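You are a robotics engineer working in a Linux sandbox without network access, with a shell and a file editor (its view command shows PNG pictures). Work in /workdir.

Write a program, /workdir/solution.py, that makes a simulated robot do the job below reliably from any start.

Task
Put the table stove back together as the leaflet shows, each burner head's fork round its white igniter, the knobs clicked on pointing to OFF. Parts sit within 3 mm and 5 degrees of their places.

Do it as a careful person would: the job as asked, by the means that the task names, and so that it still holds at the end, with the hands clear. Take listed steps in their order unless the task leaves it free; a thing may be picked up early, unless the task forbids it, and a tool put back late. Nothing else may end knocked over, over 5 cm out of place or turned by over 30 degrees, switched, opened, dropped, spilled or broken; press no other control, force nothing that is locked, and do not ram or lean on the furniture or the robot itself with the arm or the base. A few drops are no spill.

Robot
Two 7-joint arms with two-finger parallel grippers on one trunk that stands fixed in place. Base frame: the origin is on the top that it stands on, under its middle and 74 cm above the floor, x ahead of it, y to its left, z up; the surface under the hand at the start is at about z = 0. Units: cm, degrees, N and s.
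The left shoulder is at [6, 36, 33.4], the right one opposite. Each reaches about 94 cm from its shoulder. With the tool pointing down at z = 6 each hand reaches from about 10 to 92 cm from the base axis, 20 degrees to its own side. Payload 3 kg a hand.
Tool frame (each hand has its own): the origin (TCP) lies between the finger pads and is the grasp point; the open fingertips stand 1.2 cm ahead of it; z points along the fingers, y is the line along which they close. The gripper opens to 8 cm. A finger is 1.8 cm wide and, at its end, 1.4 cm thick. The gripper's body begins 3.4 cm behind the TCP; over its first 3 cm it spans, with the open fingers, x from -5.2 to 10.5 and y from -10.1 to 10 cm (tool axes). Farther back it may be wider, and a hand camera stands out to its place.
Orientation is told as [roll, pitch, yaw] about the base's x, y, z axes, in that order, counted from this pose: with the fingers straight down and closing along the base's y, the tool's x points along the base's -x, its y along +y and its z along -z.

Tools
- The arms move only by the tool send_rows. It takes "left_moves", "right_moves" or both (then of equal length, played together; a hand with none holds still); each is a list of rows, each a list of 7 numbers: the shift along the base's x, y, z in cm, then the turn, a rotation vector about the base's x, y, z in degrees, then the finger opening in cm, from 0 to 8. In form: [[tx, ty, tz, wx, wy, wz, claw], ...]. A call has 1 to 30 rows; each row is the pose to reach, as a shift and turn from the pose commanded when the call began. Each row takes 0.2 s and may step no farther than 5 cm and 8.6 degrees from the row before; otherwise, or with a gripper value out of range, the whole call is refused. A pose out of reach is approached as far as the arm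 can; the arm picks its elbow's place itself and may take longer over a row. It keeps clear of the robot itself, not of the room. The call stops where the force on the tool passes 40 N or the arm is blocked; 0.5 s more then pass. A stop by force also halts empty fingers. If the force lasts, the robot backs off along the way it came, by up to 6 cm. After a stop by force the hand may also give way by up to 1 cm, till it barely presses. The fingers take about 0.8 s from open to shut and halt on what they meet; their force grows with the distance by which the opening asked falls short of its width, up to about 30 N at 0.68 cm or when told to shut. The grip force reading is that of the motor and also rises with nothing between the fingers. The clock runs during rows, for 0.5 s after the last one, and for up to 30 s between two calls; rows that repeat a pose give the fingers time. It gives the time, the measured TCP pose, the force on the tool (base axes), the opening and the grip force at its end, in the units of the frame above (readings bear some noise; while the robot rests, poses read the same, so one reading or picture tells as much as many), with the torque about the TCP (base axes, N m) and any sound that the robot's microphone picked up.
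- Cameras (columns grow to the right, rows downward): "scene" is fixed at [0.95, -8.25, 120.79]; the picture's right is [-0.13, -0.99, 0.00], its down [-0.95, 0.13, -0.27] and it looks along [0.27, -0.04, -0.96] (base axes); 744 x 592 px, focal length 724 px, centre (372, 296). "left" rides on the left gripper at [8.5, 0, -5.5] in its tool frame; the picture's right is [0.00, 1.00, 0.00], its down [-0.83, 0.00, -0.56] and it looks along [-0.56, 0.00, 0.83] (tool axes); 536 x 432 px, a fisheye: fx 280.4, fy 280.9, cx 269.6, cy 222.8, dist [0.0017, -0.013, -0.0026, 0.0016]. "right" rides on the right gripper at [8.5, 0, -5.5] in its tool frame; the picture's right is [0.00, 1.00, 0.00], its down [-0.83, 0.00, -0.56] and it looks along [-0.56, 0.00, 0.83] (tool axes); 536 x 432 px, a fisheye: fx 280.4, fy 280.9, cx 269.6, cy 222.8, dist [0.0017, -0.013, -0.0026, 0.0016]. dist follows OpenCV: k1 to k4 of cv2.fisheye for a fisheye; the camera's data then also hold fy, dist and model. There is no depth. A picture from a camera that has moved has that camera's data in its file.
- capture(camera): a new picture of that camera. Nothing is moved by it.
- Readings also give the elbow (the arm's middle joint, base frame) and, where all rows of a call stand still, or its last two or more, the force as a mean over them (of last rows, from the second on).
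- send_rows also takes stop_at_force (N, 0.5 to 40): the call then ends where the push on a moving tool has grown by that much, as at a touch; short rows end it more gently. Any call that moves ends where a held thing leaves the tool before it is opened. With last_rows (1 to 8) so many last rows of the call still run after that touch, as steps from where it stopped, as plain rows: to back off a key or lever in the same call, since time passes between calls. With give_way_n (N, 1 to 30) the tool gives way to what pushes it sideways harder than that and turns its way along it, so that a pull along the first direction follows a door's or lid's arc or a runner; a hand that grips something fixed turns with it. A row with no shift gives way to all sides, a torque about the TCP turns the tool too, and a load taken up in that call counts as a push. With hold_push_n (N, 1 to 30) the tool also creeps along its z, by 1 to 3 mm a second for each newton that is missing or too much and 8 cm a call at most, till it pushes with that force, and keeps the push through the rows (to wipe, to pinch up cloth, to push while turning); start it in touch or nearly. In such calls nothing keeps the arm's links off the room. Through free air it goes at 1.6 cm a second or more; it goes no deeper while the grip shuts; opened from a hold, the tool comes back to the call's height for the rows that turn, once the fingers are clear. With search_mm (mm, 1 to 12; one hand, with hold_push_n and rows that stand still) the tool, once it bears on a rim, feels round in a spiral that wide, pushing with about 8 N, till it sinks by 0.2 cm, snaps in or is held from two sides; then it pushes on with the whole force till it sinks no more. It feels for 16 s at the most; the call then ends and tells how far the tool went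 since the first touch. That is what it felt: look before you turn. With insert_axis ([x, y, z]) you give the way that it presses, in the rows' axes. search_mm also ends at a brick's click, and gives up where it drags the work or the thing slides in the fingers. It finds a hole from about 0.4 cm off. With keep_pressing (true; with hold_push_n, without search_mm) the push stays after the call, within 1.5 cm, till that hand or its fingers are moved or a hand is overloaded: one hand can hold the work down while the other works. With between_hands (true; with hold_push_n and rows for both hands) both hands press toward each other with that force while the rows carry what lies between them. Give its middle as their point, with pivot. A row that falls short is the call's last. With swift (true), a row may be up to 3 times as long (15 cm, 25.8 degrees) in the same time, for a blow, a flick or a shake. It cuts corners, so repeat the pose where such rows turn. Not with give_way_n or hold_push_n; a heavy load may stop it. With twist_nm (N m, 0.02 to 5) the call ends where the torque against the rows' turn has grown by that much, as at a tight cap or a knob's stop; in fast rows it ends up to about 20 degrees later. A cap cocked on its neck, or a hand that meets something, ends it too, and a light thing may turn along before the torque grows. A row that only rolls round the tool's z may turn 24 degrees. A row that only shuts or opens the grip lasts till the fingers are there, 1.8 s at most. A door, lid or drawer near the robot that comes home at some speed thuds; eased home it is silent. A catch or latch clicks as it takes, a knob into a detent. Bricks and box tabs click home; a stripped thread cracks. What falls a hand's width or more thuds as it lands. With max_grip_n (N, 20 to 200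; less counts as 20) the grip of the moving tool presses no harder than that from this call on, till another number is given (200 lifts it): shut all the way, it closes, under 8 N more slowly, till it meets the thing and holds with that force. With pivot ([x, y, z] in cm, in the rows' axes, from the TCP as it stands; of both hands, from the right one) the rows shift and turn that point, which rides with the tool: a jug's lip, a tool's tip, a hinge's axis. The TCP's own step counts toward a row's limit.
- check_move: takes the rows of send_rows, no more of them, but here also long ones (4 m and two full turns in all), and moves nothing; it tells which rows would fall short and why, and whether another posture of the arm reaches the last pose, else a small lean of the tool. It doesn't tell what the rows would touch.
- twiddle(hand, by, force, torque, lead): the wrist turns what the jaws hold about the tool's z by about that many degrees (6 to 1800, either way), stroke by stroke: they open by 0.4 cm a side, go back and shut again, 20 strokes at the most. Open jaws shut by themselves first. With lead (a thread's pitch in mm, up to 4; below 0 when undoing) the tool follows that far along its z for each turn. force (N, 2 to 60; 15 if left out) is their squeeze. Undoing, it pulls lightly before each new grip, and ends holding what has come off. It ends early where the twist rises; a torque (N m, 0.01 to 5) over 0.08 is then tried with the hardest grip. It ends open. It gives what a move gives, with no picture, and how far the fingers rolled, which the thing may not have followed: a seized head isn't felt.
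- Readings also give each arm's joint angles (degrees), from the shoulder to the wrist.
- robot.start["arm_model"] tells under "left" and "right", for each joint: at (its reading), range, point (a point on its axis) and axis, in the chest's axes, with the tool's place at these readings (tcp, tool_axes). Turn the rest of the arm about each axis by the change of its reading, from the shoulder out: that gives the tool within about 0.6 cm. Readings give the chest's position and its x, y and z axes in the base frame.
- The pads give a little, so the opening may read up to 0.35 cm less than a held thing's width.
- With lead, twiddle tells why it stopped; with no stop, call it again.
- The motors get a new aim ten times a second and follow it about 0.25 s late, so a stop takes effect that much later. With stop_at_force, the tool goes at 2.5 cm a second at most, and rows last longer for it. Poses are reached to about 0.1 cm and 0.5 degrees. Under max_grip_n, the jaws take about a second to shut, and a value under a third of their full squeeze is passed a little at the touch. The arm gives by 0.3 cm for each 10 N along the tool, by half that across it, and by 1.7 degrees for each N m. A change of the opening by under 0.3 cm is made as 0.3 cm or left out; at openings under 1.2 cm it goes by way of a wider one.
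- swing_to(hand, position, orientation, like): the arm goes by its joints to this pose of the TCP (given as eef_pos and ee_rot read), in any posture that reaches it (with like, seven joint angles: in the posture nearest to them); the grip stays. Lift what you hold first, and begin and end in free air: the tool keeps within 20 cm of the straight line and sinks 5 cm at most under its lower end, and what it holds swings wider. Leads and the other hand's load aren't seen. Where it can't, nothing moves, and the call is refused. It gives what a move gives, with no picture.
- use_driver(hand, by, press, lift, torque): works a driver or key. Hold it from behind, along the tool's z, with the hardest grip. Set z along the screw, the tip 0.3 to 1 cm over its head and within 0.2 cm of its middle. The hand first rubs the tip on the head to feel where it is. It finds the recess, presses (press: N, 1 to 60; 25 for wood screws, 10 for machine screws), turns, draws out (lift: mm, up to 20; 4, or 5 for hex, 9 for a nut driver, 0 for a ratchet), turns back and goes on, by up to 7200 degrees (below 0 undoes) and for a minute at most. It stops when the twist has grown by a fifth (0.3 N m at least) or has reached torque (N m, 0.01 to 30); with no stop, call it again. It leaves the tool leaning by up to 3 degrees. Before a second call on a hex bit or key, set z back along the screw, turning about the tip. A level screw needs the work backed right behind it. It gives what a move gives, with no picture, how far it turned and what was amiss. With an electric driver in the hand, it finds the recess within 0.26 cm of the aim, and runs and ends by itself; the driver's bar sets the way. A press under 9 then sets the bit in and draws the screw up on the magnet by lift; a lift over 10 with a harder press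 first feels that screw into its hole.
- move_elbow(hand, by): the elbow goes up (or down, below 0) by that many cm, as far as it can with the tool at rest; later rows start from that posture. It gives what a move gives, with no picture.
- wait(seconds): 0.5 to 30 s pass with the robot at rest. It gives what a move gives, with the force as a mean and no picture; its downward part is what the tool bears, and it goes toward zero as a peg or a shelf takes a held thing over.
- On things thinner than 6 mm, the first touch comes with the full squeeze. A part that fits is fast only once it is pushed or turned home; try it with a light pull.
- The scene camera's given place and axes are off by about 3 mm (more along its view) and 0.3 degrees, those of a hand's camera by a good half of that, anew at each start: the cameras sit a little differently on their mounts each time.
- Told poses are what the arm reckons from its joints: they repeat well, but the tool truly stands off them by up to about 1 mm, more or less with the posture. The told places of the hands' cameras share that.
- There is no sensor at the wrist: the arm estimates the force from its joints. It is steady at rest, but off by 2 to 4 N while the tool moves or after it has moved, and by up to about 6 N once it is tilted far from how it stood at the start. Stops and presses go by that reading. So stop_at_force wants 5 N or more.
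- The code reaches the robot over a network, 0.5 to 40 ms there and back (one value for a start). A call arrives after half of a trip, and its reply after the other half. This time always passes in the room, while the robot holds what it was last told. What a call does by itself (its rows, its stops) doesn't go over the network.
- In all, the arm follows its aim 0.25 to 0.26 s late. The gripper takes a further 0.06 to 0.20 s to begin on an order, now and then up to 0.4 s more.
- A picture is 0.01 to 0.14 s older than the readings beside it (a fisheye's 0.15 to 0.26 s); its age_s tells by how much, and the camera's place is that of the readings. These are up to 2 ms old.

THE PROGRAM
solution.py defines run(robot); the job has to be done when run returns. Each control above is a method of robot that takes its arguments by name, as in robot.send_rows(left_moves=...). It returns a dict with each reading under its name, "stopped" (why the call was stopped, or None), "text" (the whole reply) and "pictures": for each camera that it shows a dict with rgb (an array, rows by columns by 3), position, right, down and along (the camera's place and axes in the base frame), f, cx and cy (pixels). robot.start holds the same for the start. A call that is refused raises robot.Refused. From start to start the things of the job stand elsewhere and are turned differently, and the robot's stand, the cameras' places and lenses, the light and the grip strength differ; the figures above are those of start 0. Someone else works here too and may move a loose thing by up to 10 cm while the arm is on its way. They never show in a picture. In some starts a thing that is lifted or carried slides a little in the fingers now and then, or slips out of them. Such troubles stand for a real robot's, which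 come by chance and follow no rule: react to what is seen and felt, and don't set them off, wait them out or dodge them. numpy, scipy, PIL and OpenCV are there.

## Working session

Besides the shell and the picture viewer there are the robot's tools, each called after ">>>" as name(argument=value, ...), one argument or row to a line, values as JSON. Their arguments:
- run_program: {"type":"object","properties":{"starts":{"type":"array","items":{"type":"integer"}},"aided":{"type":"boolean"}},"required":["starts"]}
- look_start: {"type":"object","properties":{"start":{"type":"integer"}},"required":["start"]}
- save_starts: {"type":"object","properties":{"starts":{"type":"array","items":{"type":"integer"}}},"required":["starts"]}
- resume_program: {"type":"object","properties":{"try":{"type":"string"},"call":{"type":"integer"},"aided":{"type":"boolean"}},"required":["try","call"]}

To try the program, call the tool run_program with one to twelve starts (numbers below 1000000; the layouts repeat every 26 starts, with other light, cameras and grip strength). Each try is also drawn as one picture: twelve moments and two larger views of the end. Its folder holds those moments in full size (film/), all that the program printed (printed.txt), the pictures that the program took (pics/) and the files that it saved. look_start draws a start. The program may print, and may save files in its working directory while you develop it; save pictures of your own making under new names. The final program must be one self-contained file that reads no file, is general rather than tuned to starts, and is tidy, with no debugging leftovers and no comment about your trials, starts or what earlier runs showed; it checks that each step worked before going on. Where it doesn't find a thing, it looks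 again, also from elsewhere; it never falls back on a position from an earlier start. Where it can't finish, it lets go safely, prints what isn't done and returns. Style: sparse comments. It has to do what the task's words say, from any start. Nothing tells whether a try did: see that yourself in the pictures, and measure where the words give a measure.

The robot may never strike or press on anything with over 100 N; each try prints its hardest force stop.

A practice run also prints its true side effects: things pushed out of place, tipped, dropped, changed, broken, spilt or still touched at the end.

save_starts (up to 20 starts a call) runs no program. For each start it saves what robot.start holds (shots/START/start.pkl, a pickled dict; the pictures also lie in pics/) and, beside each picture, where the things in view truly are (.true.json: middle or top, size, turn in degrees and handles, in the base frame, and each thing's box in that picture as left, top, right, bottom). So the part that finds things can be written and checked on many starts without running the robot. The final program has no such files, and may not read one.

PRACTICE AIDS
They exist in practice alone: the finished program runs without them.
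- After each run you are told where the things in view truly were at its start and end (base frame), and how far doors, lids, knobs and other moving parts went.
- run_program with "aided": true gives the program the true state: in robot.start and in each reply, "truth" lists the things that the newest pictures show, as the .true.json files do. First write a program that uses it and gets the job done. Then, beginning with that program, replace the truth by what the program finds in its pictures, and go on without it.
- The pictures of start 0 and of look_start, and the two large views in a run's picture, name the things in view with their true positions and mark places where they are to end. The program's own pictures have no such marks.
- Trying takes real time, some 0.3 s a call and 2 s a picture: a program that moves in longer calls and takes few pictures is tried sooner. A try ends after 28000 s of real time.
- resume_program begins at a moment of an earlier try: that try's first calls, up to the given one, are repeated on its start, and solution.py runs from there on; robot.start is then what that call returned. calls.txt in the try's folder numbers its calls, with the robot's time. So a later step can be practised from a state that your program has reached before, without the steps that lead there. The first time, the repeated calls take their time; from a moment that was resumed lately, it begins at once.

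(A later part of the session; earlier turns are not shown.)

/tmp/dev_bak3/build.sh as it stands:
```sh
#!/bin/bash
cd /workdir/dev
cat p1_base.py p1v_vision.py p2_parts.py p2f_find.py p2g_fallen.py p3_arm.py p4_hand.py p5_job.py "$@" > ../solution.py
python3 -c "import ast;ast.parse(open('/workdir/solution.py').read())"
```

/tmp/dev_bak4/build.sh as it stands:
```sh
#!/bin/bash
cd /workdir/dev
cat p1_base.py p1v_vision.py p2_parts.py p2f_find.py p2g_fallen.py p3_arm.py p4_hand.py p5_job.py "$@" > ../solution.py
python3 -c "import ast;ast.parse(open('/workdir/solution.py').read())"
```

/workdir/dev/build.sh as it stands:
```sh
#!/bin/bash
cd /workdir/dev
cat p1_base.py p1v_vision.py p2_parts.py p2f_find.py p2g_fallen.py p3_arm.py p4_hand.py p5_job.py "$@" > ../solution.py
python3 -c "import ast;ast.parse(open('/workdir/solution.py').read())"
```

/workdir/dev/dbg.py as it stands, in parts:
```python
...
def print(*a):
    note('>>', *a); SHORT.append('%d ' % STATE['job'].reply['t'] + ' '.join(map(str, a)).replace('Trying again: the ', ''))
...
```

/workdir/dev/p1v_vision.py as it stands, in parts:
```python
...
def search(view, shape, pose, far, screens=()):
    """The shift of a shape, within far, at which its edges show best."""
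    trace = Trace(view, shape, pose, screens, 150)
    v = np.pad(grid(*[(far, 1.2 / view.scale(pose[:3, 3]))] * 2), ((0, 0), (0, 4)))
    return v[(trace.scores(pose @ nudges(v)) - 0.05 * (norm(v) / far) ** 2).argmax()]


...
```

View /workdir/runs/029_start1024/film.png

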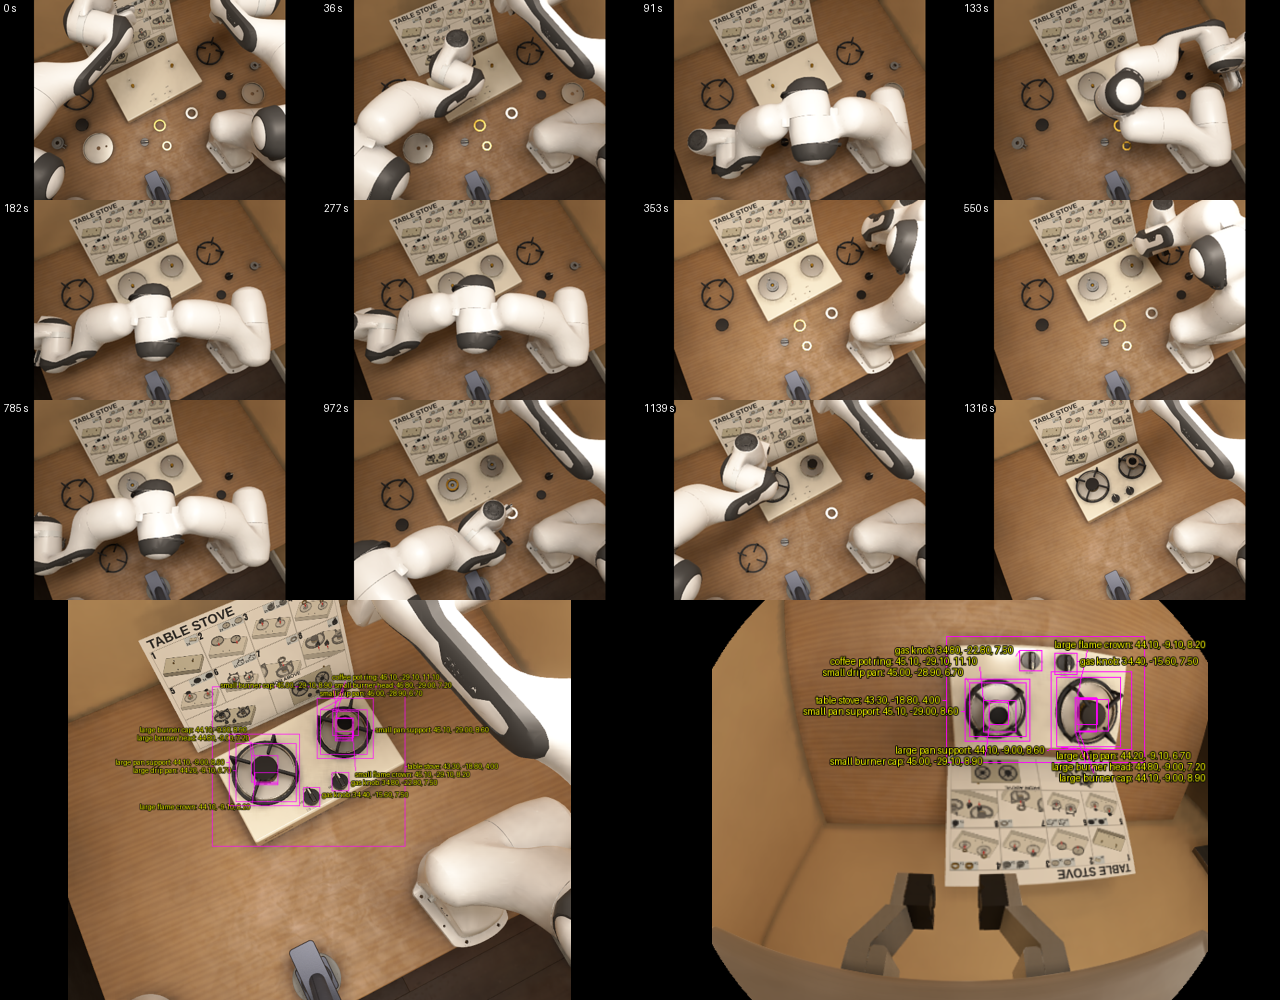

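```bash
cd /workdir/dev && cat > meas.py <<'E'
import sys, numpy as np
# per start: stove x y yaw | large pan head crown cap support | small pan head crown cap support | ring | knob knob  (x y and, where it matters, yaw)
N='pan head crown cap support pan head crown cap support ring knob knob'.split()
for line in sys.stdin:
    if not line.strip(): continue
    s,rest=line.split(':'); f=[np.array(p.split(),float) for p in rest.split(',')]
    x,y,yaw=f[0]; a=np.radians(yaw+90); R=np.array([[np.cos(a),-np.sin(a)],[np.sin(a),np.cos(a)]]); worst=(0,''); wy=0
    for i,(n,p) in enumerate(zip(N,f[1:])):
        q=R.T@(p[:2]-(x,y))
        t=(-8.75,3.6*np.sign(q[1])) if n=='knob' else (1.25+0.65*(n=='head'),9.7 if i<5 else -10.3)
        worst=max(worst,(round(10*np.hypot(*(q-t)),1),n))
        if len(p)>2:
            per=90 if n=='support' else 360; wy=max(wy,abs((p[2]-yaw+per/2)%per-per/2))
    print(s,len(f)-1,'parts, worst offset mm',worst[0],worst[1],'worst turn',wy)
E
python3 meas.py <<'E'
1014:42.4 -6.1 -92,44.1 3.7 -92,44.7 3.6 -91,44.0 3.6,44.0 3.6,44.0 3.6 88,43.2 -16.3 -92,43.9 -16.4 -92,43.3 -16.4,43.3 -16.4,43.4 -16.3 88,43.4 -16.3,33.8 -2.1 -92,33.5 -9.3 -92
1015:41.8 2.0 -90,43.0 11.7 -90,43.6 11.7 -90,43.0 11.7,43.0 11.7,43.1 11.8 90,43.0 -8.3 -90,43.7 -8.2 -90,43.0 -8.3,43.0 -8.3,43.0 -8.2 -180,43.0 -8.2,33.0 5.6 -90,33.0 -1.6 -89
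1016:41.8 2.0 -90,42.9 11.7 -90,43.6 11.7 -90,42.9 11.8,42.9 11.7,43.1 11.6 180,43.0 -8.4 -90,43.6 -8.3 -90,43.0 -8.3,43.0 -8.4,43.0 -8.3 90,43.0 -8.4,33.0 5.6 -90,33.0 -1.6 -90
1017:41.8 -8.0 -90,43.1 1.8 -90,43.7 1.7 -90,43.0 1.6,43.0 1.6,43.0 1.7 -180,42.9 -18.3 -90,43.6 -18.3 -90,43.0 -18.3,43.0 -18.3,43.1 -18.4 180,43.1 -18.4,33.0 -11.6 -90,33.0 -4.4 -90
1018:43.3 -0.3 -88,44.3 9.5 -88,45.0 9.4 -88,44.4 9.4,44.3 9.3,44.4 9.4 -88,44.9 -10.6 -89,45.5 -10.6 -89,44.9 -10.6,44.9 -10.5,45.0 -10.6 1,44.9 -10.6,34.5 3.0 -89,34.7 -4.2 -88
1019:43.6 2.5 -90,44.8 12.2 -89,45.5 12.3 -90,44.8 12.2,44.9 12.2,44.9 12.3 0,44.9 -7.8 -89,45.6 -7.8 -90,44.9 -7.8,44.9 -7.8,44.9 -7.8 -89,45.0 -7.8,34.9 6.1 -90,34.9 -1.1 -90
1020:41.9 2.7 -93,43.7 12.3 -93,44.4 12.2 -94,43.7 12.2,43.7 12.2,43.9 12.2 177,42.7 -7.7 -94,43.2 -7.8 -94,42.6 -7.8,42.7 -7.8,42.6 -7.7 86,42.7 -7.7,33.0 -0.5 -94,33.4 6.7 -93
1021:44.0 3.5 -90,45.3 13.3 -90,46.0 13.1 -90,45.2 13.1,45.3 13.1,45.3 13.2 0,45.4 -6.9 -89,46.0 -6.8 -89,45.4 -6.8,45.4 -6.9,45.4 -6.9 0,45.4 -6.8,35.3 7.0 -90,35.3 -0.2 -90
1022:43.7 -9.3 -90,44.9 0.5 -90,45.6 0.4 -90,45.0 0.3,45.0 0.4,44.9 0.4 -180,45.0 -19.6 -90,45.6 -19.5 -90,45.0 -19.5,44.9 -19.4,45.1 -19.5 90,45.2 -19.6,35.0 -12.9 -90,34.9 -5.7 -89
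1023:36.5 4.0 -90,37.7 13.7 -90,38.3 13.6 -90,37.7 13.6,37.7 13.7,37.7 13.7 90,37.8 -6.4 -90,38.5 -6.3 -90,37.8 -6.3,37.8 -6.4,37.8 -6.3 -89,37.9 -6.4,27.8 0.4 -90,27.7 7.6 -90
1024:43.3 -18.8 -87,44.2 -9.1 -87,44.8 -9.0 -87,44.1 -9.1,44.1 -9.0,44.1 -9.0 -87,45.0 -28.9 -87,45.8 -29.0 -87,45.1 -29.1,45.0 -29.1,45.1 -29.0 -87,45.1 -29.1,34.4 -15.6 -87,34.8 -22.8 -87
1025:42.2 1.3 -96,44.4 10.8 -96,45.1 10.7 -97,44.4 10.8,44.5 10.8,44.5 10.8 -97,42.3 -9.1 -96,42.9 -9.1 -96,42.3 -9.1,42.2 -9.1,42.3 -9.1 -6,42.3 -9.1,33.1 -1.3 -96,33.8 5.8 -96
E
```

```text
1014 13 parts, worst offset mm 1.9 pan worst turn 1.0
1015 13 parts, worst offset mm 1.1 support worst turn 1.0
1016 13 parts, worst offset mm 1.8 crown worst turn 0
1017 13 parts, worst offset mm 1.5 pan worst turn 0
1018 13 parts, worst offset mm 1.9 support worst turn 1.0
1019 13 parts, worst offset mm 1.5 ring worst turn 1.0
1020 13 parts, worst offset mm 2.7 support worst turn 1.0
1021 13 parts, worst offset mm 1.8 support worst turn 1.0
1022 13 parts, worst offset mm 2.5 ring worst turn 1.0
1023 13 parts, worst offset mm 1.8 ring worst turn 1.0
1024 13 parts, worst offset mm 1.7 pan worst turn 0
1025 13 parts, worst offset mm 1.7 cap worst turn 1.0
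```

>>> run_program(
  starts=[1026,1027,1028,1029,1030,1031,1032],
)

```text
start 1026: the program ran to its end; ended at 694 s after 435 calls; force stops 0; side effects: none; picture: runs/030_start1026/film.png
truly, at the start (base frame, cm): table stove middle [41.8, -8.0, 4.0], turned -90.0 degrees; large drip pan middle [18.8, 25.8, 0.7], turned 176.0 degrees; large burner head middle [36.0, 44.9, 0.9], turned 65.0 degrees; large flame crown middle [23.0, -18.7, 0.6], turned 102.0 degrees; large burner cap middle [47.6, 42.7, 0.7], turned -134.0 degrees; large pan support middle [54.9, 24.9, 2.6], turned -109.0 degrees; small drip pan middle [24.9, -36.6, 0.7], turned -39.0 degrees; small burner head middle [39.4, -41.6, 0.9], turned -180.0 degrees; small flame crown middle [8.6, -14.4, 0.6], turned -150.0 degrees; small burner cap middle [20.3, -56.3, 0.7], turned -74.0 degrees; small pan support middle [55.9, -58.8, 2.6], turned 91.0 degrees; coffee pot ring middle [17.9, 10.8, 0.6], turned 27.0 degrees; gas knob middle [41.4, 16.5, 1.4], turned -22.0 degrees; gas knob middle [16.1, -24.4, 1.4], turned 2.0 degrees; leaflet middle [66.1, -8.5, 13.3], turned -90.0 degrees
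truly, at the end (base frame, cm): table stove middle [41.8, -8.0, 4.0], turned -90.0 degrees; large drip pan middle [42.9, 1.7, 6.7], turned -90.0 degrees; large burner head middle [43.7, 1.7, 7.2], turned -90.0 degrees; large flame crown middle [43.0, 1.7, 8.2], turned 161.0 degrees; large burner cap middle [43.0, 1.7, 8.9], turned 166.0 degrees; large pan support middle [43.0, 1.8, 8.6], turned -180.0 degrees; small drip pan middle [43.0, -18.3, 6.7], turned -90.0 degrees; small burner head middle [43.6, -18.3, 7.2], turned -91.0 degrees; small flame crown middle [42.9, -18.3, 8.2], turned -76.0 degrees; small burner cap middle [42.9, -18.2, 8.9], turned -45.0 degrees; small pan support middle [43.1, -18.3, 8.6], turned 180.0 degrees; coffee pot ring middle [43.0, -18.3, 11.1], turned 26.0 degrees; gas knob middle [33.0, -4.4, 7.5], turned -90.0 degrees; gas knob middle [33.0, -11.6, 7.5], turned -90.0 degrees
Trying again: the gas knob has to be taken another way.
The stove is together.

start 1027: the program ran to its end; ended at 658 s after 422 calls; force stops 0; side effects: none; picture: runs/030_start1027/film.png
truly, at the start (base frame, cm): table stove middle [43.4, -6.6, 4.0], turned -87.0 degrees; large drip pan middle [15.5, 18.9, 0.7], turned -62.0 degrees; large burner head middle [27.3, 40.6, 0.9], turned -96.0 degrees; large flame crown middle [13.8, -8.9, 0.6], turned -104.0 degrees; large burner cap middle [53.1, 42.2, 0.7], turned -18.0 degrees; large pan support middle [43.5, 24.0, 2.6], turned -97.0 degrees; small drip pan middle [27.3, -33.2, 0.7], turned -1.0 degrees; small burner head middle [20.4, -46.3, 0.9], turned -176.0 degrees; small flame crown middle [22.4, 5.2, 0.6], turned -173.0 degrees; small burner cap middle [54.9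, -49.6, 0.7], turned -112.0 degrees; small pan support middle [42.9, -38.7, 2.6], turned -169.0 degrees; coffee pot ring middle [22.3, -12.8, 0.6], turned -1.0 degrees; gas knob middle [15.4, 1.3, 1.4], turned -140.0 degrees; gas knob middle [25.2, -21.2, 1.4], turned -170.0 degrees; leaflet middle [67.4, -8.0, 13.3], turned -90.0 degrees
truly, at the end (base frame, cm): table stove middle [43.4, -6.6, 4.0], turned -87.0 degrees; large drip pan middle [44.1, 3.3, 6.7], turned -87.0 degrees; large burner head middle [44.8, 3.2, 7.2], turned -87.0 degrees; large flame crown middle [44.1, 3.1, 8.2], turned 4.0 degrees; large burner cap middle [44.1, 3.1, 8.9], turned -60.0 degrees; large pan support middle [44.1, 3.2, 8.6], turned -177.0 degrees; small drip pan middle [45.2, -16.8, 6.7], turned -87.0 degrees; small burner head middle [45.8, -16.7, 7.2], turned -87.0 degrees; small flame crown middle [45.2, -16.7, 8.2], turned 10.0 degrees; small burner cap middle [45.2, -16.7, 8.9], turned -123.0 degrees; small pan support middle [45.2, -16.7, 8.6], turned 93.0 degrees; coffee pot ring middle [45.2, -16.8, 11.1], turned 31.0 degrees; gas knob middle [34.4, -3.4, 7.5], turned -87.0 degrees; gas knob middle [34.8, -10.6, 7.5], turned -87.0 degrees
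The stove is together.

start 1028: the program ran to its end; ended at 643 s after 423 calls; force stops 0; side effects: none; picture: runs/030_start1028/film.png
truly, at the start (base frame, cm): table stove middle [41.8, -7.8, 4.0], turned -91.0 degrees; large drip pan middle [30.2, 28.5, 0.7], turned -60.0 degrees; large burner head middle [37.2, 42.6, 0.9], turned 107.0 degrees; large flame crown middle [24.1, 10.8, 0.6], turned -158.0 degrees; large burner cap middle [47.0, 39.5, 0.7], turned -28.0 degrees; large pan support middle [49.4, 24.9, 2.6], turned -82.0 degrees; small drip pan middle [25.7, -38.1, 0.7], turned -161.0 degrees; small burner head middle [51.2, -35.4, 0.9], turned 106.0 degrees; small flame crown middle [6.8, -15.1, 0.6], turned -38.0 degrees; small burner cap middle [31.8, -50.9, 0.7], turned -165.0 degrees; small pan support middle [45.5, -53.6, 2.6], turned 91.0 degrees; coffee pot ring middle [16.7, -8.2, 0.6], turned 58.0 degrees; gas knob middle [26.0, -12.0, 1.4], turned -103.0 degrees; gas knob middle [52.0, -42.6, 1.4], turned 44.0 degrees; leaflet middle [67.0, -7.4, 13.3], turned -88.0 degrees
truly, at the end (base frame, cm): table stove middle [41.8, -7.8, 4.0], turned -91.0 degrees; large drip pan middle [43.3, 1.8, 6.7], turned -91.0 degrees; large burner head middle [43.9, 1.8, 7.2], turned -91.0 degrees; large flame crown middle [43.3, 1.8, 8.2], turned -174.0 degrees; large burner cap middle [43.3, 1.8, 8.9], turned -119.0 degrees; large pan support middle [43.1, 1.9, 8.6], turned 179.0 degrees; small drip pan middle [42.9, -18.1, 6.7], turned -90.0 degrees; small burner head middle [43.5, -18.1, 7.2], turned -91.0 degrees; small flame crown middle [42.9, -18.2, 8.2], turned -54.0 degrees; small burner cap middle [42.9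, -18.3, 8.9], turned -61.0 degrees; small pan support middle [42.9, -18.1, 8.6], turned 89.0 degrees; coffee pot ring middle [42.9, -18.2, 11.1], turned 147.0 degrees; gas knob middle [33.0, -11.2, 7.5], turned -91.0 degrees; gas knob middle [33.1, -4.0, 7.5], turned -91.0 degrees
The stove is together.

start 1029: the program ran to its end; ended at 834 s after 525 calls; force stops 0; side effects: none; picture: runs/030_start1029/film.png
truly, at the start (base frame, cm): table stove middle [43.8, 3.0, 4.0], turned -89.0 degrees; large drip pan middle [29.5, 37.4, 0.7], turned 58.0 degrees; large burner head middle [52.6, 51.4, 0.9], turned -112.0 degrees; large flame crown middle [18.7, -10.5, 0.6], turned 57.0 degrees; large burner cap middle [34.4, 53.9, 0.7], turned 116.0 degrees; large pan support middle [55.3, 36.8, 2.6], turned -175.0 degrees; small drip pan middle [35.0, -32.6, 0.7], turned -176.0 degrees; small burner head middle [20.2, -51.2, 0.9], turned 115.0 degrees; small flame crown middle [7.7, 20.6, 0.6], turned 149.0 degrees; small burner cap middle [45.9, -41.2, 0.7], turned 32.0 degrees; small pan support middle [52.4, -27.5, 2.6], turned -95.0 degrees; coffee pot ring middle [21.0, 9.2, 0.6], turned -48.0 degrees; gas knob middle [13.2, 8.5, 1.4], turned -5.0 degrees; gas knob middle [26.1, -22.0, 1.4], turned -54.0 degrees; leaflet middle [67.4, 2.0, 13.3], turned -90.0 degrees
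truly, at the end (base frame, cm): table stove middle [43.8, 3.0, 4.0], turned -89.0 degrees; large drip pan middle [45.0, 12.8, 6.7], turned -89.0 degrees; large burner head middle [45.5, 12.7, 7.2], turned -90.0 degrees; large flame crown middle [44.8, 12.7, 8.2], turned 107.0 degrees; large burner cap middle [44.8, 12.7, 8.9], turned -19.0 degrees; large pan support middle [45.0, 12.6, 8.6], turned 91.0 degrees; small drip pan middle [45.2, -7.4, 6.7], turned -89.0 degrees; small burner head middle [45.9, -7.3, 7.2], turned -91.0 degrees; small flame crown middle [45.2, -7.3, 8.2], turned -107.0 degrees; small burner cap middle [45.2, -7.3, 8.9], turned 32.0 degrees; small pan support middle [45.2, -7.3, 8.6], turned 0.0 degrees; coffee pot ring middle [45.2, -7.3, 11.1], turned -93.0 degrees; gas knob middle [35.1, -0.7, 7.5], turned -89.0 degrees; gas knob middle [35.0, 6.5, 7.5], turned -89.0 degrees
Trying again: the large flame crown is no longer where it was.
Trying again: the small flame crown does not go home.
The stove is together.

start 1030: the program ran to its end; ended at 604 s after 404 calls; force stops 0; side effects: none; picture: runs/030_start1030/film.png
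truly, at the start (base frame, cm): table stove middle [44.1, 0.3, 4.0], turned -90.0 degrees; large drip pan middle [26.7, 38.1, 0.7], turned 37.0 degrees; large burner head middle [44.8, 45.6, 0.9], turned -20.0 degrees; large flame crown middle [26.4, -16.4, 0.6], turned 86.0 degrees; large burner cap middle [53.3, 48.7, 0.7], turned -93.0 degrees; large pan support middle [47.1, 29.1, 2.6], turned -86.0 degrees; small drip pan middle [23.0, -27.8, 0.7], turned -10.0 degrees; small burner head middle [52.9, -51.2, 0.9], turned 60.0 degrees; small flame crown middle [27.2, 23.1, 0.6], turned 155.0 degrees; small burner cap middle [47.3, -43.1, 0.7], turned 31.0 degrees; small pan support middle [45.5, -30.3, 2.6], turned -98.0 degrees; coffee pot ring middle [14.4, -1.0, 0.6], turned -154.0 degrees; gas knob middle [24.8, 1.1, 1.4], turned 171.0 degrees; gas knob middle [24.5, -5.7, 1.4], turned 92.0 degrees; leaflet middle [67.4, 3.6, 13.3], turned -89.0 degrees
truly, at the end (base frame, cm): table stove middle [44.1, 0.3, 4.0], turned -90.0 degrees; large drip pan middle [45.3, 10.1, 6.7], turned -89.0 degrees; large burner head middle [46.0, 10.0, 7.2], turned -90.0 degrees; large flame crown middle [45.4, 10.0, 8.2], turned 117.0 degrees; large burner cap middle [45.4, 9.9, 8.9], turned -168.0 degrees; large pan support middle [45.3, 10.0, 8.6], turned -180.0 degrees; small drip pan middle [45.4, -10.0, 6.7], turned -90.0 degrees; small burner head middle [46.1, -10.0, 7.2], turned -90.0 degrees; small flame crown middle [45.4, -10.0, 8.2], turned 124.0 degrees; small burner cap middle [45.4, -10.0, 8.9], turned 47.0 degrees; small pan support middle [45.5, -10.0, 8.6], turned -90.0 degrees; coffee pot ring middle [45.5, -10.0, 11.1], turned -3.0 degrees; gas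 knob middle [35.4, -3.4, 7.5], turned -90.0 degrees; gas knob middle [35.3, 3.8, 7.5], turned -90.0 degrees
The stove is together.

start 1031: the program ran to its end; ended at 1692 s after 766 calls; force stops 0; side effects: none; picture: runs/030_start1031/film.png
truly, at the start (base frame, cm): table stove middle [43.8, 1.2, 4.0], turned -89.0 degrees; large drip pan middle [22.9, 33.4, 0.7], turned 23.0 degrees; large burner head middle [25.4, 48.2, 0.9], turned -26.0 degrees; large flame crown middle [24.4, -11.2, 0.6], turned -62.0 degrees; large burner cap middle [58.6, 54.2, 0.7], turned -83.0 degrees; large pan support middle [49.3, 38.8, 2.6], turned -67.0 degrees; small drip pan middle [18.3, -27.1, 0.7], turned -2.0 degrees; small burner head middle [30.8, -28.7, 0.9], turned 32.0 degrees; small flame crown middle [23.4, 10.4, 0.6], turned 108.0 degrees; small burner cap middle [53.5, -49.7, 0.7], turned -127.0 degrees; small pan support middle [44.9, -34.1, 2.6], turned -39.0 degrees; coffee pot ring middle [12.3, 7.4, 0.6], turned 155.0 degrees; gas knob middle [12.4, 16.4, 1.4], turned 74.0 degrees; gas knob middle [12.0, -4.5, 1.4], turned -57.0 degrees; leaflet middle [67.5, 1.4, 13.3], turned -90.0 degrees
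truly, at the end (base frame, cm): table stove middle [43.8, 1.2, 4.0], turned -89.0 degrees; large drip pan middle [44.9, 10.9, 6.7], turned -90.0 degrees; large burner head middle [45.6, 11.0, 7.2], turned -89.0 degrees; large flame crown middle [45.0, 11.0, 8.2], turned -73.0 degrees; large burner cap middle [63.0, 23.0, 0.9], turned -147.0 degrees; large pan support middle [49.3, 38.8, 2.6], turned -67.0 degrees; small drip pan middle [45.3, -9.1, 6.7], turned -89.0 degrees; small burner head middle [45.9, -9.1, 7.2], turned -90.0 degrees; small flame crown middle [45.2, -9.1, 8.2], turned 78.0 degrees; small burner cap middle [53.5, -49.7, 0.7], turned -127.0 degrees; small pan support middle [44.9, -34.1, 2.6], turned -39.0 degrees; coffee pot ring middle [12.3, 7.4, 0.6], turned 155.0 degrees; gas knob middle [12.4, 16.4, 1.4], turned 74.0 degrees; gas knob middle [12.0, -4.5, 1.4], turned -57.0 degrees
Trying again: the large flame crown is no longer where it was.
Trying again: the large burner cap slipped out of the fingers.
Trying again: the large burner cap was hard to get at.
Trying again: the large burner cap was hard to get at.
Trying again: the large burner cap was hard to get at.
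Trying again: the large burner cap was hard to get at.
Trying again: the fingers missed the large burner cap.
Trying again: the large burner cap is no longer where it was.
Trying again: the large burner cap was hard to get at.
Trying again: the large burner cap is no longer where it was.
Trying again: the large burner cap is no longer where it was.
Trying again: the fingers missed the large burner cap.
Trying again: the large burner cap is no longer where it was.
Stopping: the large burner cap could not be fitted.
Not done: large burner cap, small burner cap, large pan support, small pan support, coffee pot ring, gas knob, gas knob.

start 1032: the program ran to its end; ended at 785 s after 475 calls; force stops 1, the hardest at 40 N; side effects: none; picture: runs/030_start1032/film.png
truly, at the start (base frame, cm): table stove middle [43.0, -0.3, 4.0], turned -92.0 degrees; large drip pan middle [25.6, 31.3, 0.7], turned -150.0 degrees; large burner head middle [42.6, 49.4, 0.9], turned 73.0 degrees; large flame crown middle [13.3, -19.3, 0.6], turned -60.0 degrees; large burner cap middle [18.9, 46.7, 0.7], turned -92.0 degrees; large pan support middle [46.9, 34.7, 2.6], turned -99.0 degrees; small drip pan middle [38.4, -33.8, 0.7], turned 83.0 degrees; small burner head middle [42.0, -50.2, 0.9], turned -86.0 degrees; small flame crown middle [25.8, 16.9, 0.6], turned 175.0 degrees; small burner cap middle [22.2, -18.9, 0.7], turned -128.0 degrees; small pan support middle [56.2, -30.6, 2.6], turned -72.0 degrees; coffee pot ring middle [22.2, 8.8, 0.6], turned 5.0 degrees; gas knob middle [14.1, 12.6, 1.4], turned -98.0 degrees; gas knob middle [9.1, 0.7, 1.4], turned -106.0 degrees; leaflet middle [67.4, 2.0, 13.3], turned -90.0 degrees
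truly, at the end (base frame, cm): table stove middle [43.0, -0.3, 4.0], turned -92.0 degrees; large drip pan middle [44.6, 9.3, 6.7], turned -92.0 degrees; large burner head middle [45.1, 9.3, 7.2], turned -92.0 degrees; large flame crown middle [44.5, 9.3, 8.2], turned -121.0 degrees; large burner cap middle [44.5, 9.4, 8.9], turned -19.0 degrees; large pan support middle [44.6, 9.4, 8.6], turned -92.0 degrees; small drip pan middle [44.0, -10.5, 6.7], turned -92.0 degrees; small burner head middle [44.6, -10.6, 7.2], turned -91.0 degrees; small flame crown middle [43.9, -10.7, 8.2], turned 143.0 degrees; small burner cap middle [43.9, -10.7, 8.9], turned -86.0 degrees; small pan support middle [44.0, -10.5, 8.6], turned 88.0 degrees; coffee pot ring middle [44.1, -10.5, 11.1], turned -43.0 degrees; gas knob middle [34.2, -3.6, 7.5], turned -92.0 degrees; gas knob middle [34.4, 3.6, 7.5], turned -92.0 degrees
Trying again: the small burner head has to be taken another way.
Trying again: the gas knob has to be taken another way.
The stove is together.
```

View /workdir/runs/030_start1031/film.png

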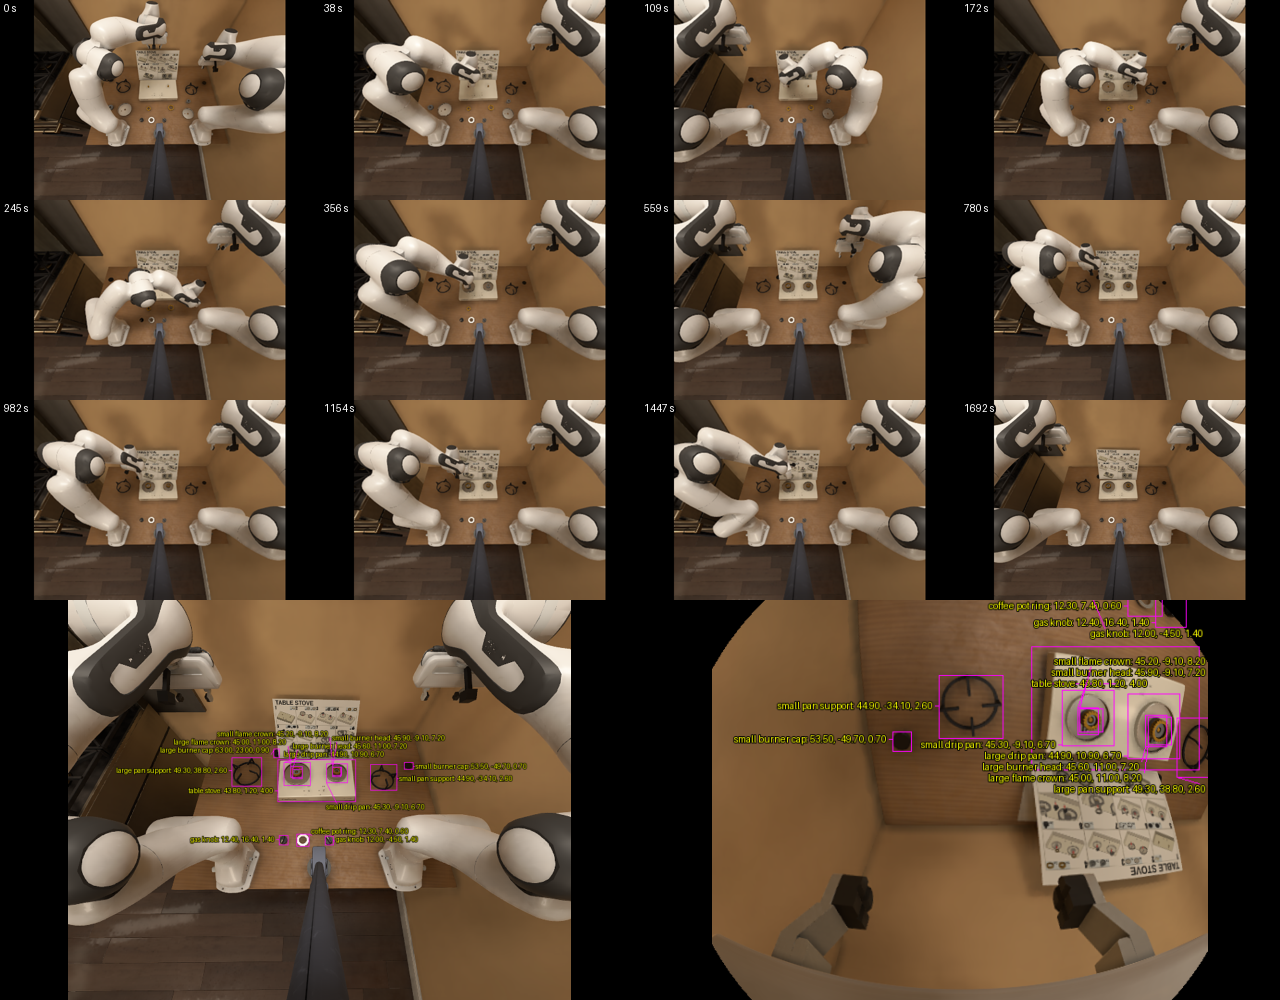

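```bash
cd /workdir/runs && grep -v -E "^[0-9]+ [0-9.]+ s [a-z_]+$" 030_start1032/calls.txt | cut -c1-200 | grep -n -i "limit\|40" | head; awk '{print $4}' 030_start1032/calls.txt | sort | uniq -c; grep -v -E "^[0-9]+ [0-9.]+ s [a-z_]+$" 030_start1032/calls.txt | head -3; ls 030_start1031/pics | grep png | wc -l; ls 030_start1031/pics | tail -4; cat ../dev/fin.py
```

```text
    102 capture
    157 send_rows
    111 swing_to
    102 wait
203
813_left.json
813_left.png
824_left.json
824_left.png
import sys,glob,collections,pickle,numpy as np
np.set_printoptions(precision=2,suppress=True,linewidth=200)
D=collections.defaultdict(list)
for d in sum([sorted(glob.glob(f'/workdir/runs/{p}*')) for p in sys.argv[1:]],[]):
    L=pickle.load(open(d+'/log.pkl','rb')); last={}
    for e in L:
        for t in e['truth']:
            if e['hold'] is None and (t['centre'][2]>6.5 or 'stove' in t['name']): last[t['name'],t['name']=='gas knob' and t['centre'][1]>last.get(('table stove',False),t)['centre'][1]]=t
    s=last['table stove',False]; a=np.radians(s['yaw']+90); R=np.array([[np.cos(a),-np.sin(a)],[np.sin(a),np.cos(a)]])
    for (n,side),t in last.items():
        if 'stove' in n or 'leaflet' in n: continue
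        p=(np.array(t['centre'][:2])-s['centre'][:2])@R+(0.75,0)
        seat=(-8,3.6*np.sign(p[1])) if 'knob' in n else (2+.65*('head' in n),9.7 if 'large' in n else -10.3)
        if np.hypot(*(p-seat))<1: D[n].append([*(p-seat),(t['yaw']-s['yaw']+45)%90-45])
for k,v in D.items():
    a=np.array(v); print(k,len(a),'mean',a.mean(0),'sd',a.std(0),'max',np.sort(np.hypot(a[:,0],a[:,1]))[-3:],abs(a[:,2]).max())
```

```bash
cd /workdir/dev && python3 meas.py <<'E'
1026:41.8 -8.0 -90,42.9 1.7 -90,43.7 1.7 -90,43.0 1.7,43.0 1.7,43.0 1.8 -180,43.0 -18.3 -90,43.6 -18.3 -91,42.9 -18.3,42.9 -18.2,43.1 -18.3 180,43.0 -18.3,33.0 -4.4 -90,33.0 -11.6 -90
1027:43.4 -6.6 -87,44.1 3.3 -87,44.8 3.2 -87,44.1 3.1,44.1 3.1,44.1 3.2 -177,45.2 -16.8 -87,45.8 -16.7 -87,45.2 -16.7,45.2 -16.7,45.2 -16.7 93,45.2 -16.8,34.4 -3.4 -87,34.8 -10.6 -87
1028:41.8 -7.8 -91,43.3 1.8 -91,43.9 1.8 -91,43.3 1.8,43.3 1.8,43.1 1.9 179,42.9 -18.1 -90,43.5 -18.1 -91,42.9 -18.2,42.9 -18.3,42.9 -18.1 89,42.9 -18.2,33.0 -11.2 -91,33.1 -4.0 -91
1029:43.8 3.0 -89,45.0 12.8 -89,45.5 12.7 -90,44.8 12.7,44.8 12.7,45.0 12.6 91,45.2 -7.4 -89,45.9 -7.3 -91,45.2 -7.3,45.2 -7.3,45.2 -7.3 0,45.2 -7.3,35.1 -0.7 -89,35.0 6.5 -89
1030:44.1 0.3 -90,45.3 10.1 -89,46.0 10.0 -90,45.4 10.0,45.4 9.9,45.3 10.0 -180,45.4 -10.0 -90,46.1 -10.0 -90,45.4 -10.0,45.4 -10.0,45.5 -10.0 -90,45.5 -10.0,35.4 -3.4 -90,35.3 3.8 -90
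1032:43.0 -0.3 -92,44.6 9.3 -92,45.1 9.3 -92,44.5 9.3,44.5 9.4,44.6 9.4 -92,44.0 -10.5 -92,44.6 -10.6 -91,43.9 -10.7,43.9 -10.7,44.0 -10.5 88,44.1 -10.5,34.2 -3.6 -92,34.4 3.6 -92
E
./build.sh dbg.py; cd ../runs; python3 - <<'E'
import glob,re,collections,numpy as np
np.set_printoptions(precision=3,suppress=True)
D=collections.defaultdict(list)
for f in sorted(glob.glob('/workdir/runs/02[3678]_*/trace.txt')):
    err=None
    for l in open(f):
        m=re.search(r'verify (.*?) \d\.\d\d err \[(.*?)\]',l)
        if m: err=np.array(m[2].split(),float)[:2]
        m=re.search(r'FITTED (.*?) \[(.*?)\]',l)
        if m: D[m[1].split()[-1]].append([*np.array(m[2].split(),float),*err])
for k,v in D.items():
    a=np.array(v); r=np.hypot(a[:,0],a[:,1]); print(k,len(a),'est mean',a[:,:2].mean(0),'sd',a[:,:2].std(0),'top',np.sort(r)[-4:],'| verify err mean',a[:,2:].mean(0),'sd',a[:,2:].std(0))
E
```

```text
1026 13 parts, worst offset mm 1.8 cap worst turn 1.0
1027 13 parts, worst offset mm 1.5 pan worst turn 0
1028 13 parts, worst offset mm 1.8 cap worst turn 1.0
1029 13 parts, worst offset mm 1.7 support worst turn 2.0
1030 13 parts, worst offset mm 1.5 support worst turn 1.0
1032 13 parts, worst offset mm 2.5 ring worst turn 1.0
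pan 72 est mean [0.017 0.004] sd [0.047 0.055] top [0.114 0.144 0.146 0.152] | verify err mean [-0.    -0.019] sd [0.065 0.059]
head 68 est mean [0.036 0.01 ] sd [0.042 0.043] top [0.112 0.124 0.128 0.13 ] | verify err mean [ 0.018 -0.005] sd [0.054 0.05 ]
crown 67 est mean [ 0.015 -0.003] sd [0.063 0.055] top [0.136 0.148 0.156 0.158] | verify err mean [-0.015 -0.004] sd [0.054 0.046]
cap 66 est mean [ 0.019 -0.012] sd [0.065 0.059] top [0.152 0.152 0.153 0.158] | verify err mean [0.001 0.001] sd [0.052 0.045]
support 66 est mean [0.028 0.017] sd [0.044 0.039] top [0.112 0.12  0.125 0.146] | verify err mean [ 0.008 -0.005] sd [0.048 0.056]
ring 27 est mean [0.041 0.005] sd [0.068 0.053] top [0.143 0.156 0.171 0.19 ] | verify err mean [-0.001  0.006] sd [0.061 0.041]
knob 52 est mean [-0.078  0.   ] sd [0.05  0.032] top [0.153 0.155 0.16  0.162] | verify err mean [-0.01   0.006] sd [0.047 0.038]
```

>>> run_program(
  starts=[1032,1031,1020],
  aided=true,
)

```text
start 1032: the program ran to its end; ended at 729 s after 459 calls; force stops 0; side effects: none; picture: runs/031_start1032/film.png
truly, at the start (base frame, cm): table stove middle [43.0, -0.3, 4.0], turned -92.0 degrees; large drip pan middle [25.6, 31.3, 0.7], turned -150.0 degrees; large burner head middle [42.6, 49.4, 0.9], turned 73.0 degrees; large flame crown middle [13.3, -19.3, 0.6], turned -60.0 degrees; large burner cap middle [18.9, 46.7, 0.7], turned -92.0 degrees; large pan support middle [46.9, 34.7, 2.6], turned -99.0 degrees; small drip pan middle [38.4, -33.8, 0.7], turned 83.0 degrees; small burner head middle [42.0, -50.2, 0.9], turned -86.0 degrees; small flame crown middle [25.8, 16.9, 0.6], turned 175.0 degrees; small burner cap middle [22.2, -18.9, 0.7], turned -128.0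 degrees; small pan support middle [56.2, -30.6, 2.6], turned -72.0 degrees; coffee pot ring middle [22.2, 8.8, 0.6], turned 5.0 degrees; gas knob middle [14.1, 12.6, 1.4], turned -98.0 degrees; gas knob middle [9.1, 0.7, 1.4], turned -106.0 degrees; leaflet middle [67.4, 2.0, 13.3], turned -90.0 degrees
truly, at the end (base frame, cm): table stove middle [43.0, -0.3, 4.0], turned -92.0 degrees; large drip pan middle [44.5, 9.4, 6.7], turned -92.0 degrees; large burner head middle [45.2, 9.3, 7.2], turned -92.0 degrees; large flame crown middle [44.5, 9.3, 8.2], turned -122.0 degrees; large burner cap middle [44.6, 9.3, 8.9], turned 161.0 degrees; large pan support middle [44.6, 9.4, 8.6], turned -92.0 degrees; small drip pan middle [44.1, -10.5, 6.7], turned -93.0 degrees; small burner head middle [44.6, -10.6, 7.2], turned -91.0 degrees; small flame crown middle [44.0, -10.6, 8.2], turned 143.0 degrees; small burner cap middle [44.1, -10.6, 8.9], turned -101.0 degrees; small pan support middle [44.0, -10.6, 8.6], turned 88.0 degrees; coffee pot ring middle [44.0, -10.7, 11.1], turned 138.0 degrees; gas knob middle [34.4, 3.6, 7.5], turned -92.0 degrees; gas knob middle [34.2, -3.6, 7.5], turned -92.0 degrees
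refused | 552 gas knob is no longer where it was. | 674 gas knob has to be taken another way. | 729 The stove is together.

start 1031: the program ran to its end; ended at 895 s after 514 calls; force stops 0; side effects: none; picture: runs/031_start1031/film.png
truly, at the start (base frame, cm): table stove middle [43.8, 1.2, 4.0], turned -89.0 degrees; large drip pan middle [22.9, 33.4, 0.7], turned 23.0 degrees; large burner head middle [25.4, 48.2, 0.9], turned -26.0 degrees; large flame crown middle [24.4, -11.2, 0.6], turned -62.0 degrees; large burner cap middle [58.6, 54.2, 0.7], turned -83.0 degrees; large pan support middle [49.3, 38.8, 2.6], turned -67.0 degrees; small drip pan middle [18.3, -27.1, 0.7], turned -2.0 degrees; small burner head middle [30.8, -28.7, 0.9], turned 32.0 degrees; small flame crown middle [23.4, 10.4, 0.6], turned 108.0 degrees; small burner cap middle [53.5, -49.7, 0.7], turned -127.0 degrees; small pan support middle [44.9, -34.1, 2.6], turned -39.0 degrees; coffee pot ring middle [12.3, 7.4, 0.6], turned 155.0 degrees; gas knob middle [12.4, 16.4, 1.4], turned 74.0 degrees; gas knob middle [12.0, -4.5, 1.4], turned -57.0 degrees; leaflet middle [67.5, 1.4, 13.3], turned -90.0 degrees
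truly, at the end (base frame, cm): table stove middle [43.8, 1.2, 4.0], turned -89.0 degrees; large drip pan middle [44.9, 10.9, 6.7], turned -88.0 degrees; large burner head middle [45.6, 10.9, 7.2], turned -90.0 degrees; large flame crown middle [45.0, 10.9, 8.2], turned -2.0 degrees; large burner cap middle [45.0, 10.9, 8.9], turned -98.0 degrees; large pan support middle [45.0, 10.9, 8.6], turned 91.0 degrees; small drip pan middle [45.2, -9.1, 6.7], turned -89.0 degrees; small burner head middle [45.9, -9.0, 7.2], turned -89.0 degrees; small flame crown middle [45.3, -9.0, 8.2], turned 79.0 degrees; small burner cap middle [45.3, -9.0, 8.9], turned -111.0 degrees; small pan support middle [45.3, -9.0, 8.6], turned 1.0 degrees; coffee pot ring middle [45.3, -9.0, 11.1], turned 11.0 degrees; gas knob middle [35.0, 4.7, 7.5], turned -89.0 degrees; gas knob middle [35.1, -2.5, 7.5], turned -89.0 degrees
95 large drip pan is no longer where it was. | 621 gas knob slipped out of the fingers. | 709 gas knob has to be taken another way. | refused | 895 The stove is together.

start 1020: the program ran to its end; ended at 660 s after 433 calls; force stops 0; side effects: none; picture: runs/031_start1020/film.png
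truly, at the start (base frame, cm): table stove middle [41.9, 2.7, 4.0], turned -93.0 degrees; large drip pan middle [29.0, 32.5, 0.7], turned -160.0 degrees; large burner head middle [31.6, 50.7, 0.9], turned -58.0 degrees; large flame crown middle [14.4, -8.3, 0.6], turned 76.0 degrees; large burner cap middle [49.7, 46.7, 0.7], turned -91.0 degrees; large pan support middle [46.9, 32.5, 2.6], turned -90.0 degrees; small drip pan middle [10.0, -19.5, 0.7], turned -176.0 degrees; small burner head middle [36.7, -44.5, 0.9], turned 126.0 degrees; small flame crown middle [22.5, 16.6, 0.6], turned 51.0 degrees; small burner cap middle [40.6, -27.9, 0.7], turned 31.0 degrees; small pan support middle [60.9, -28.7, 2.6], turned -97.0 degrees; coffee pot ring middle [12.5, 2.7, 0.6], turned -27.0 degrees; gas knob middle [25.0, -1.8, 1.4], turned 73.0 degrees; gas knob middle [25.5, -20.7, 1.4], turned -79.0 degrees; leaflet middle [66.1, 1.9, 13.3], turned -90.0 degrees
truly, at the end (base frame, cm): table stove middle [41.9, 2.7, 4.0], turned -93.0 degrees; large drip pan middle [43.8, 12.3, 6.7], turned -93.0 degrees; large burner head middle [44.4, 12.2, 7.2], turned -93.0 degrees; large flame crown middle [43.7, 12.3, 8.2], turned -63.0 degrees; large burner cap middle [43.7, 12.2, 8.9], turned -79.0 degrees; large pan support middle [43.8, 12.2, 8.6], turned 176.0 degrees; small drip pan middle [42.6, -7.8, 6.7], turned -93.0 degrees; small burner head middle [43.3, -7.7, 7.2], turned -93.0 degrees; small flame crown middle [42.7, -7.6, 8.2], turned 2.0 degrees; small burner cap middle [42.7, -7.6, 8.9], turned 43.0 degrees; small pan support middle [42.6, -7.7, 8.6], turned 86.0 degrees; coffee pot ring middle [42.7, -7.7, 11.1], turned -76.0 degrees; gas knob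 middle [33.4, 6.7, 7.5], turned -93.0 degrees; gas knob middle [33.0, -0.5, 7.5], turned -94.0 degrees
134 small drip pan is no longer where it was. | 659 The stove is together.
```

```bash
cd /workdir && cat > solution.py <<'E'
def run(robot):
    print([l for l in robot.start["text"].split("\n") if "stop" in l or l.startswith("t:")])
E
python3 - <<'E'
L=[l.split() for l in open('/workdir/runs/030_start1032/calls.txt')]
t=0;out=[]
for l in L:
    d=float(l[1])-t;t=float(l[1])
    if l[3]=='wait': continue
    out.append('\n%s@%d'%(l[0],t) if l[3]=='capture' and d>=0 and len(''.join(out).split('\n')[-1])>130 else {'capture':'C','swing_to':'s','send_rows':'r%.1f'%d}[l[3]])
print(' '.join(out))
E
```

```text
s s s C s C s C s C s s C s C s C s C s s C s s C s C s s C r30.4 s C s C r0.8 r1.7 r1.5 r2.0 s C s C r2.3 C r1.4 r4.0 r1.4 r1.7 C s r1.7 s C s C r0.9 r1.7 r1.3 r1.9 s C s C r2.3 C r1.4 r4.2 r1.5 r1.8 
95@170 r2.9 s s s C s s C r0.9 r2.3 r1.5 r1.9 s C s s s C r1.7 C r1.0 r2.0 r16.0 r1.3 r1.8 C s r1.5 s s C s s C r0.8 r1.7 r1.5 r2.0 s C s s r3.6 r1.5 r1.7 r2.2 s C s s C r0.8 r2.1 r1.5 r1.9 s 
164@296 s s s C r1.7 C r1.1 r3.9 r1.3 r1.7 C s r1.3 s C s C r0.7 r1.7 r1.4 r1.9 s C s C r1.6 C r1.1 r3.9 r1.4 r1.7 C s r1.3 s C s C r0.8 r1.7 r1.5 r1.9 s C s C r1.6 C r1.2 r3.3 r1.4 C s 
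234@399 r1.6 C r1.1 r3.2 r1.3 C s C r1.5 C r1.0 r3.9 r1.3 r1.7 C s r1.3 s s C s C r0.8 r1.9 r1.4 r1.9 s C s s s s C r1.7 C r1.3 r4.2 r1.3 r1.7 C r6.6 s C s C r0.8 r2.1 r1.5 r1.9 s C s 
302@517 r2.4 C r1.0 r4.3 r1.3 r1.8 C r2.9 s C s C r1.0 r2.3 r1.5 r1.9 s C s C r2.6 C r1.4 r4.3 r1.3 r1.7 C s r1.5 s C s C r0.9 r2.3 r1.5 r1.9 s C s C r1.7 C r1.3 r4.1 r1.3 r1.7 C r3.4 s 
368@614 s C r0.7 r1.8 r1.5 r2.0 s C s C r1.6 C r1.2 r3.8 r1.3 r1.7 C s r1.3 s C s s C r0.8 r1.7 r1.3 r1.9 s s C s s r3.7 r1.5 r1.8 r1.5 s s s s C s C r0.7 r2.0 r1.5 r1.9 s C s s C r1.7 C r1.1 r2.4 r2.9 r1.3 r1.7 
443@743 s r1.5 s C s C r1.6 r1.9 r1.5 r1.7 s C s C r1.7 C r1.2 r2.5 r3.7 r1.3 r1.7 C s
```

>>> resume_program(
  try="030_start1032",
  call=385,
)

```text
start 1032: the program ran to its end; ended at 631 s after 0 calls; force stops 1, the hardest at 40 N; side effects: th reducer is still touched; picture: runs/032_start1032/film.png
truly, at the start (base frame, cm): table stove middle [43.0, -0.3, 4.0], turned -92.0 degrees; large drip pan middle [25.6, 31.3, 0.7], turned -150.0 degrees; large burner head middle [42.6, 49.4, 0.9], turned 73.0 degrees; large flame crown middle [13.3, -19.3, 0.6], turned -60.0 degrees; large burner cap middle [18.9, 46.7, 0.7], turned -92.0 degrees; large pan support middle [46.9, 34.7, 2.6], turned -99.0 degrees; small drip pan middle [38.4, -33.8, 0.7], turned 83.0 degrees; small burner head middle [42.0, -50.2, 0.9], turned -86.0 degrees; small flame crown middle [25.8, 16.9, 0.6], turned 175.0 degrees; small burner cap middle [22.2, -18.9, 0.7], turned -128.0 degrees; small pan support middle [56.2, -30.6, 2.6], turned -72.0 degrees; coffee pot ring middle [22.2, 8.8, 0.6], turned 5.0 degrees; gas knob middle [14.1, 12.6, 1.4], turned -98.0 degrees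; gas knob middle [9.1, 0.7, 1.4], turned -106.0 degrees; leaflet middle [67.4, 2.0, 13.3], turned -90.0 degrees
truly, at the end (base frame, cm): table stove middle [43.0, -0.3, 4.0], turned -92.0 degrees; large drip pan middle [44.6, 9.3, 6.7], turned -92.0 degrees; large burner head middle [45.1, 9.3, 7.2], turned -92.0 degrees; large flame crown middle [44.4, 9.4, 8.2], turned -121.0 degrees; large burner cap middle [44.5, 9.4, 8.9], turned -19.0 degrees; large pan support middle [44.5, 9.3, 8.6], turned -92.0 degrees; small drip pan middle [44.0, -10.5, 6.7], turned -92.0 degrees; small burner head middle [44.6, -10.6, 7.2], turned -91.0 degrees; small flame crown middle [43.9, -10.6, 8.2], turned 143.0 degrees; small burner cap middle [43.8, -10.7, 8.9], turned -85.0 degrees; small pan support middle [44.2, -10.5, 8.6], turned 89.0 degrees; coffee pot ring middle [43.9, -10.6, 13.3], turned -43.0 degrees; gas knob middle [14.1, 12.6, 1.4], turned -98.0 degrees; gas knob middle [9.1, 0.7, 1.4], turned -106.0 degrees; leaflet middle [67.4, 2.0, 13.3], turned -90.0 degrees
['t: 631.0', 'stops so far: 1, the hardest at 40 N']
```

```bash
cd /workdir && sed -n 108,122p runs/030_start1032/calls.txt | tr '\n' ';'; cat > solution.py <<'E'
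def run(robot):
    print([l[:420] for l in robot.start["text"].split("\n") if not l.startswith(("left_", "right_", "chest", "head"))], robot.start["stopped"])
E
python3 - <<'E'
L=[l.split() for l in open('/workdir/runs/030_start1032/calls.txt')]
print([b[0] for a,b in zip(L,L[1:]) if 15<float(b[1])-float(a[1])<17])
E
```

```text
108 188.6 s send_rows;109 190.5 s send_rows;110 191.7 s swing_to;111 192.7 s wait;112 192.8 s capture;113 196.0 s swing_to;114 197.8 s swing_to;115 198.9 s swing_to;116 199.9 s wait;117 199.9 s capture;118 201.6 s send_rows;119 202.6 s wait;120 202.6 s capture;121 203.6 s send_rows;122 205.6 s send_rows;['123']
```

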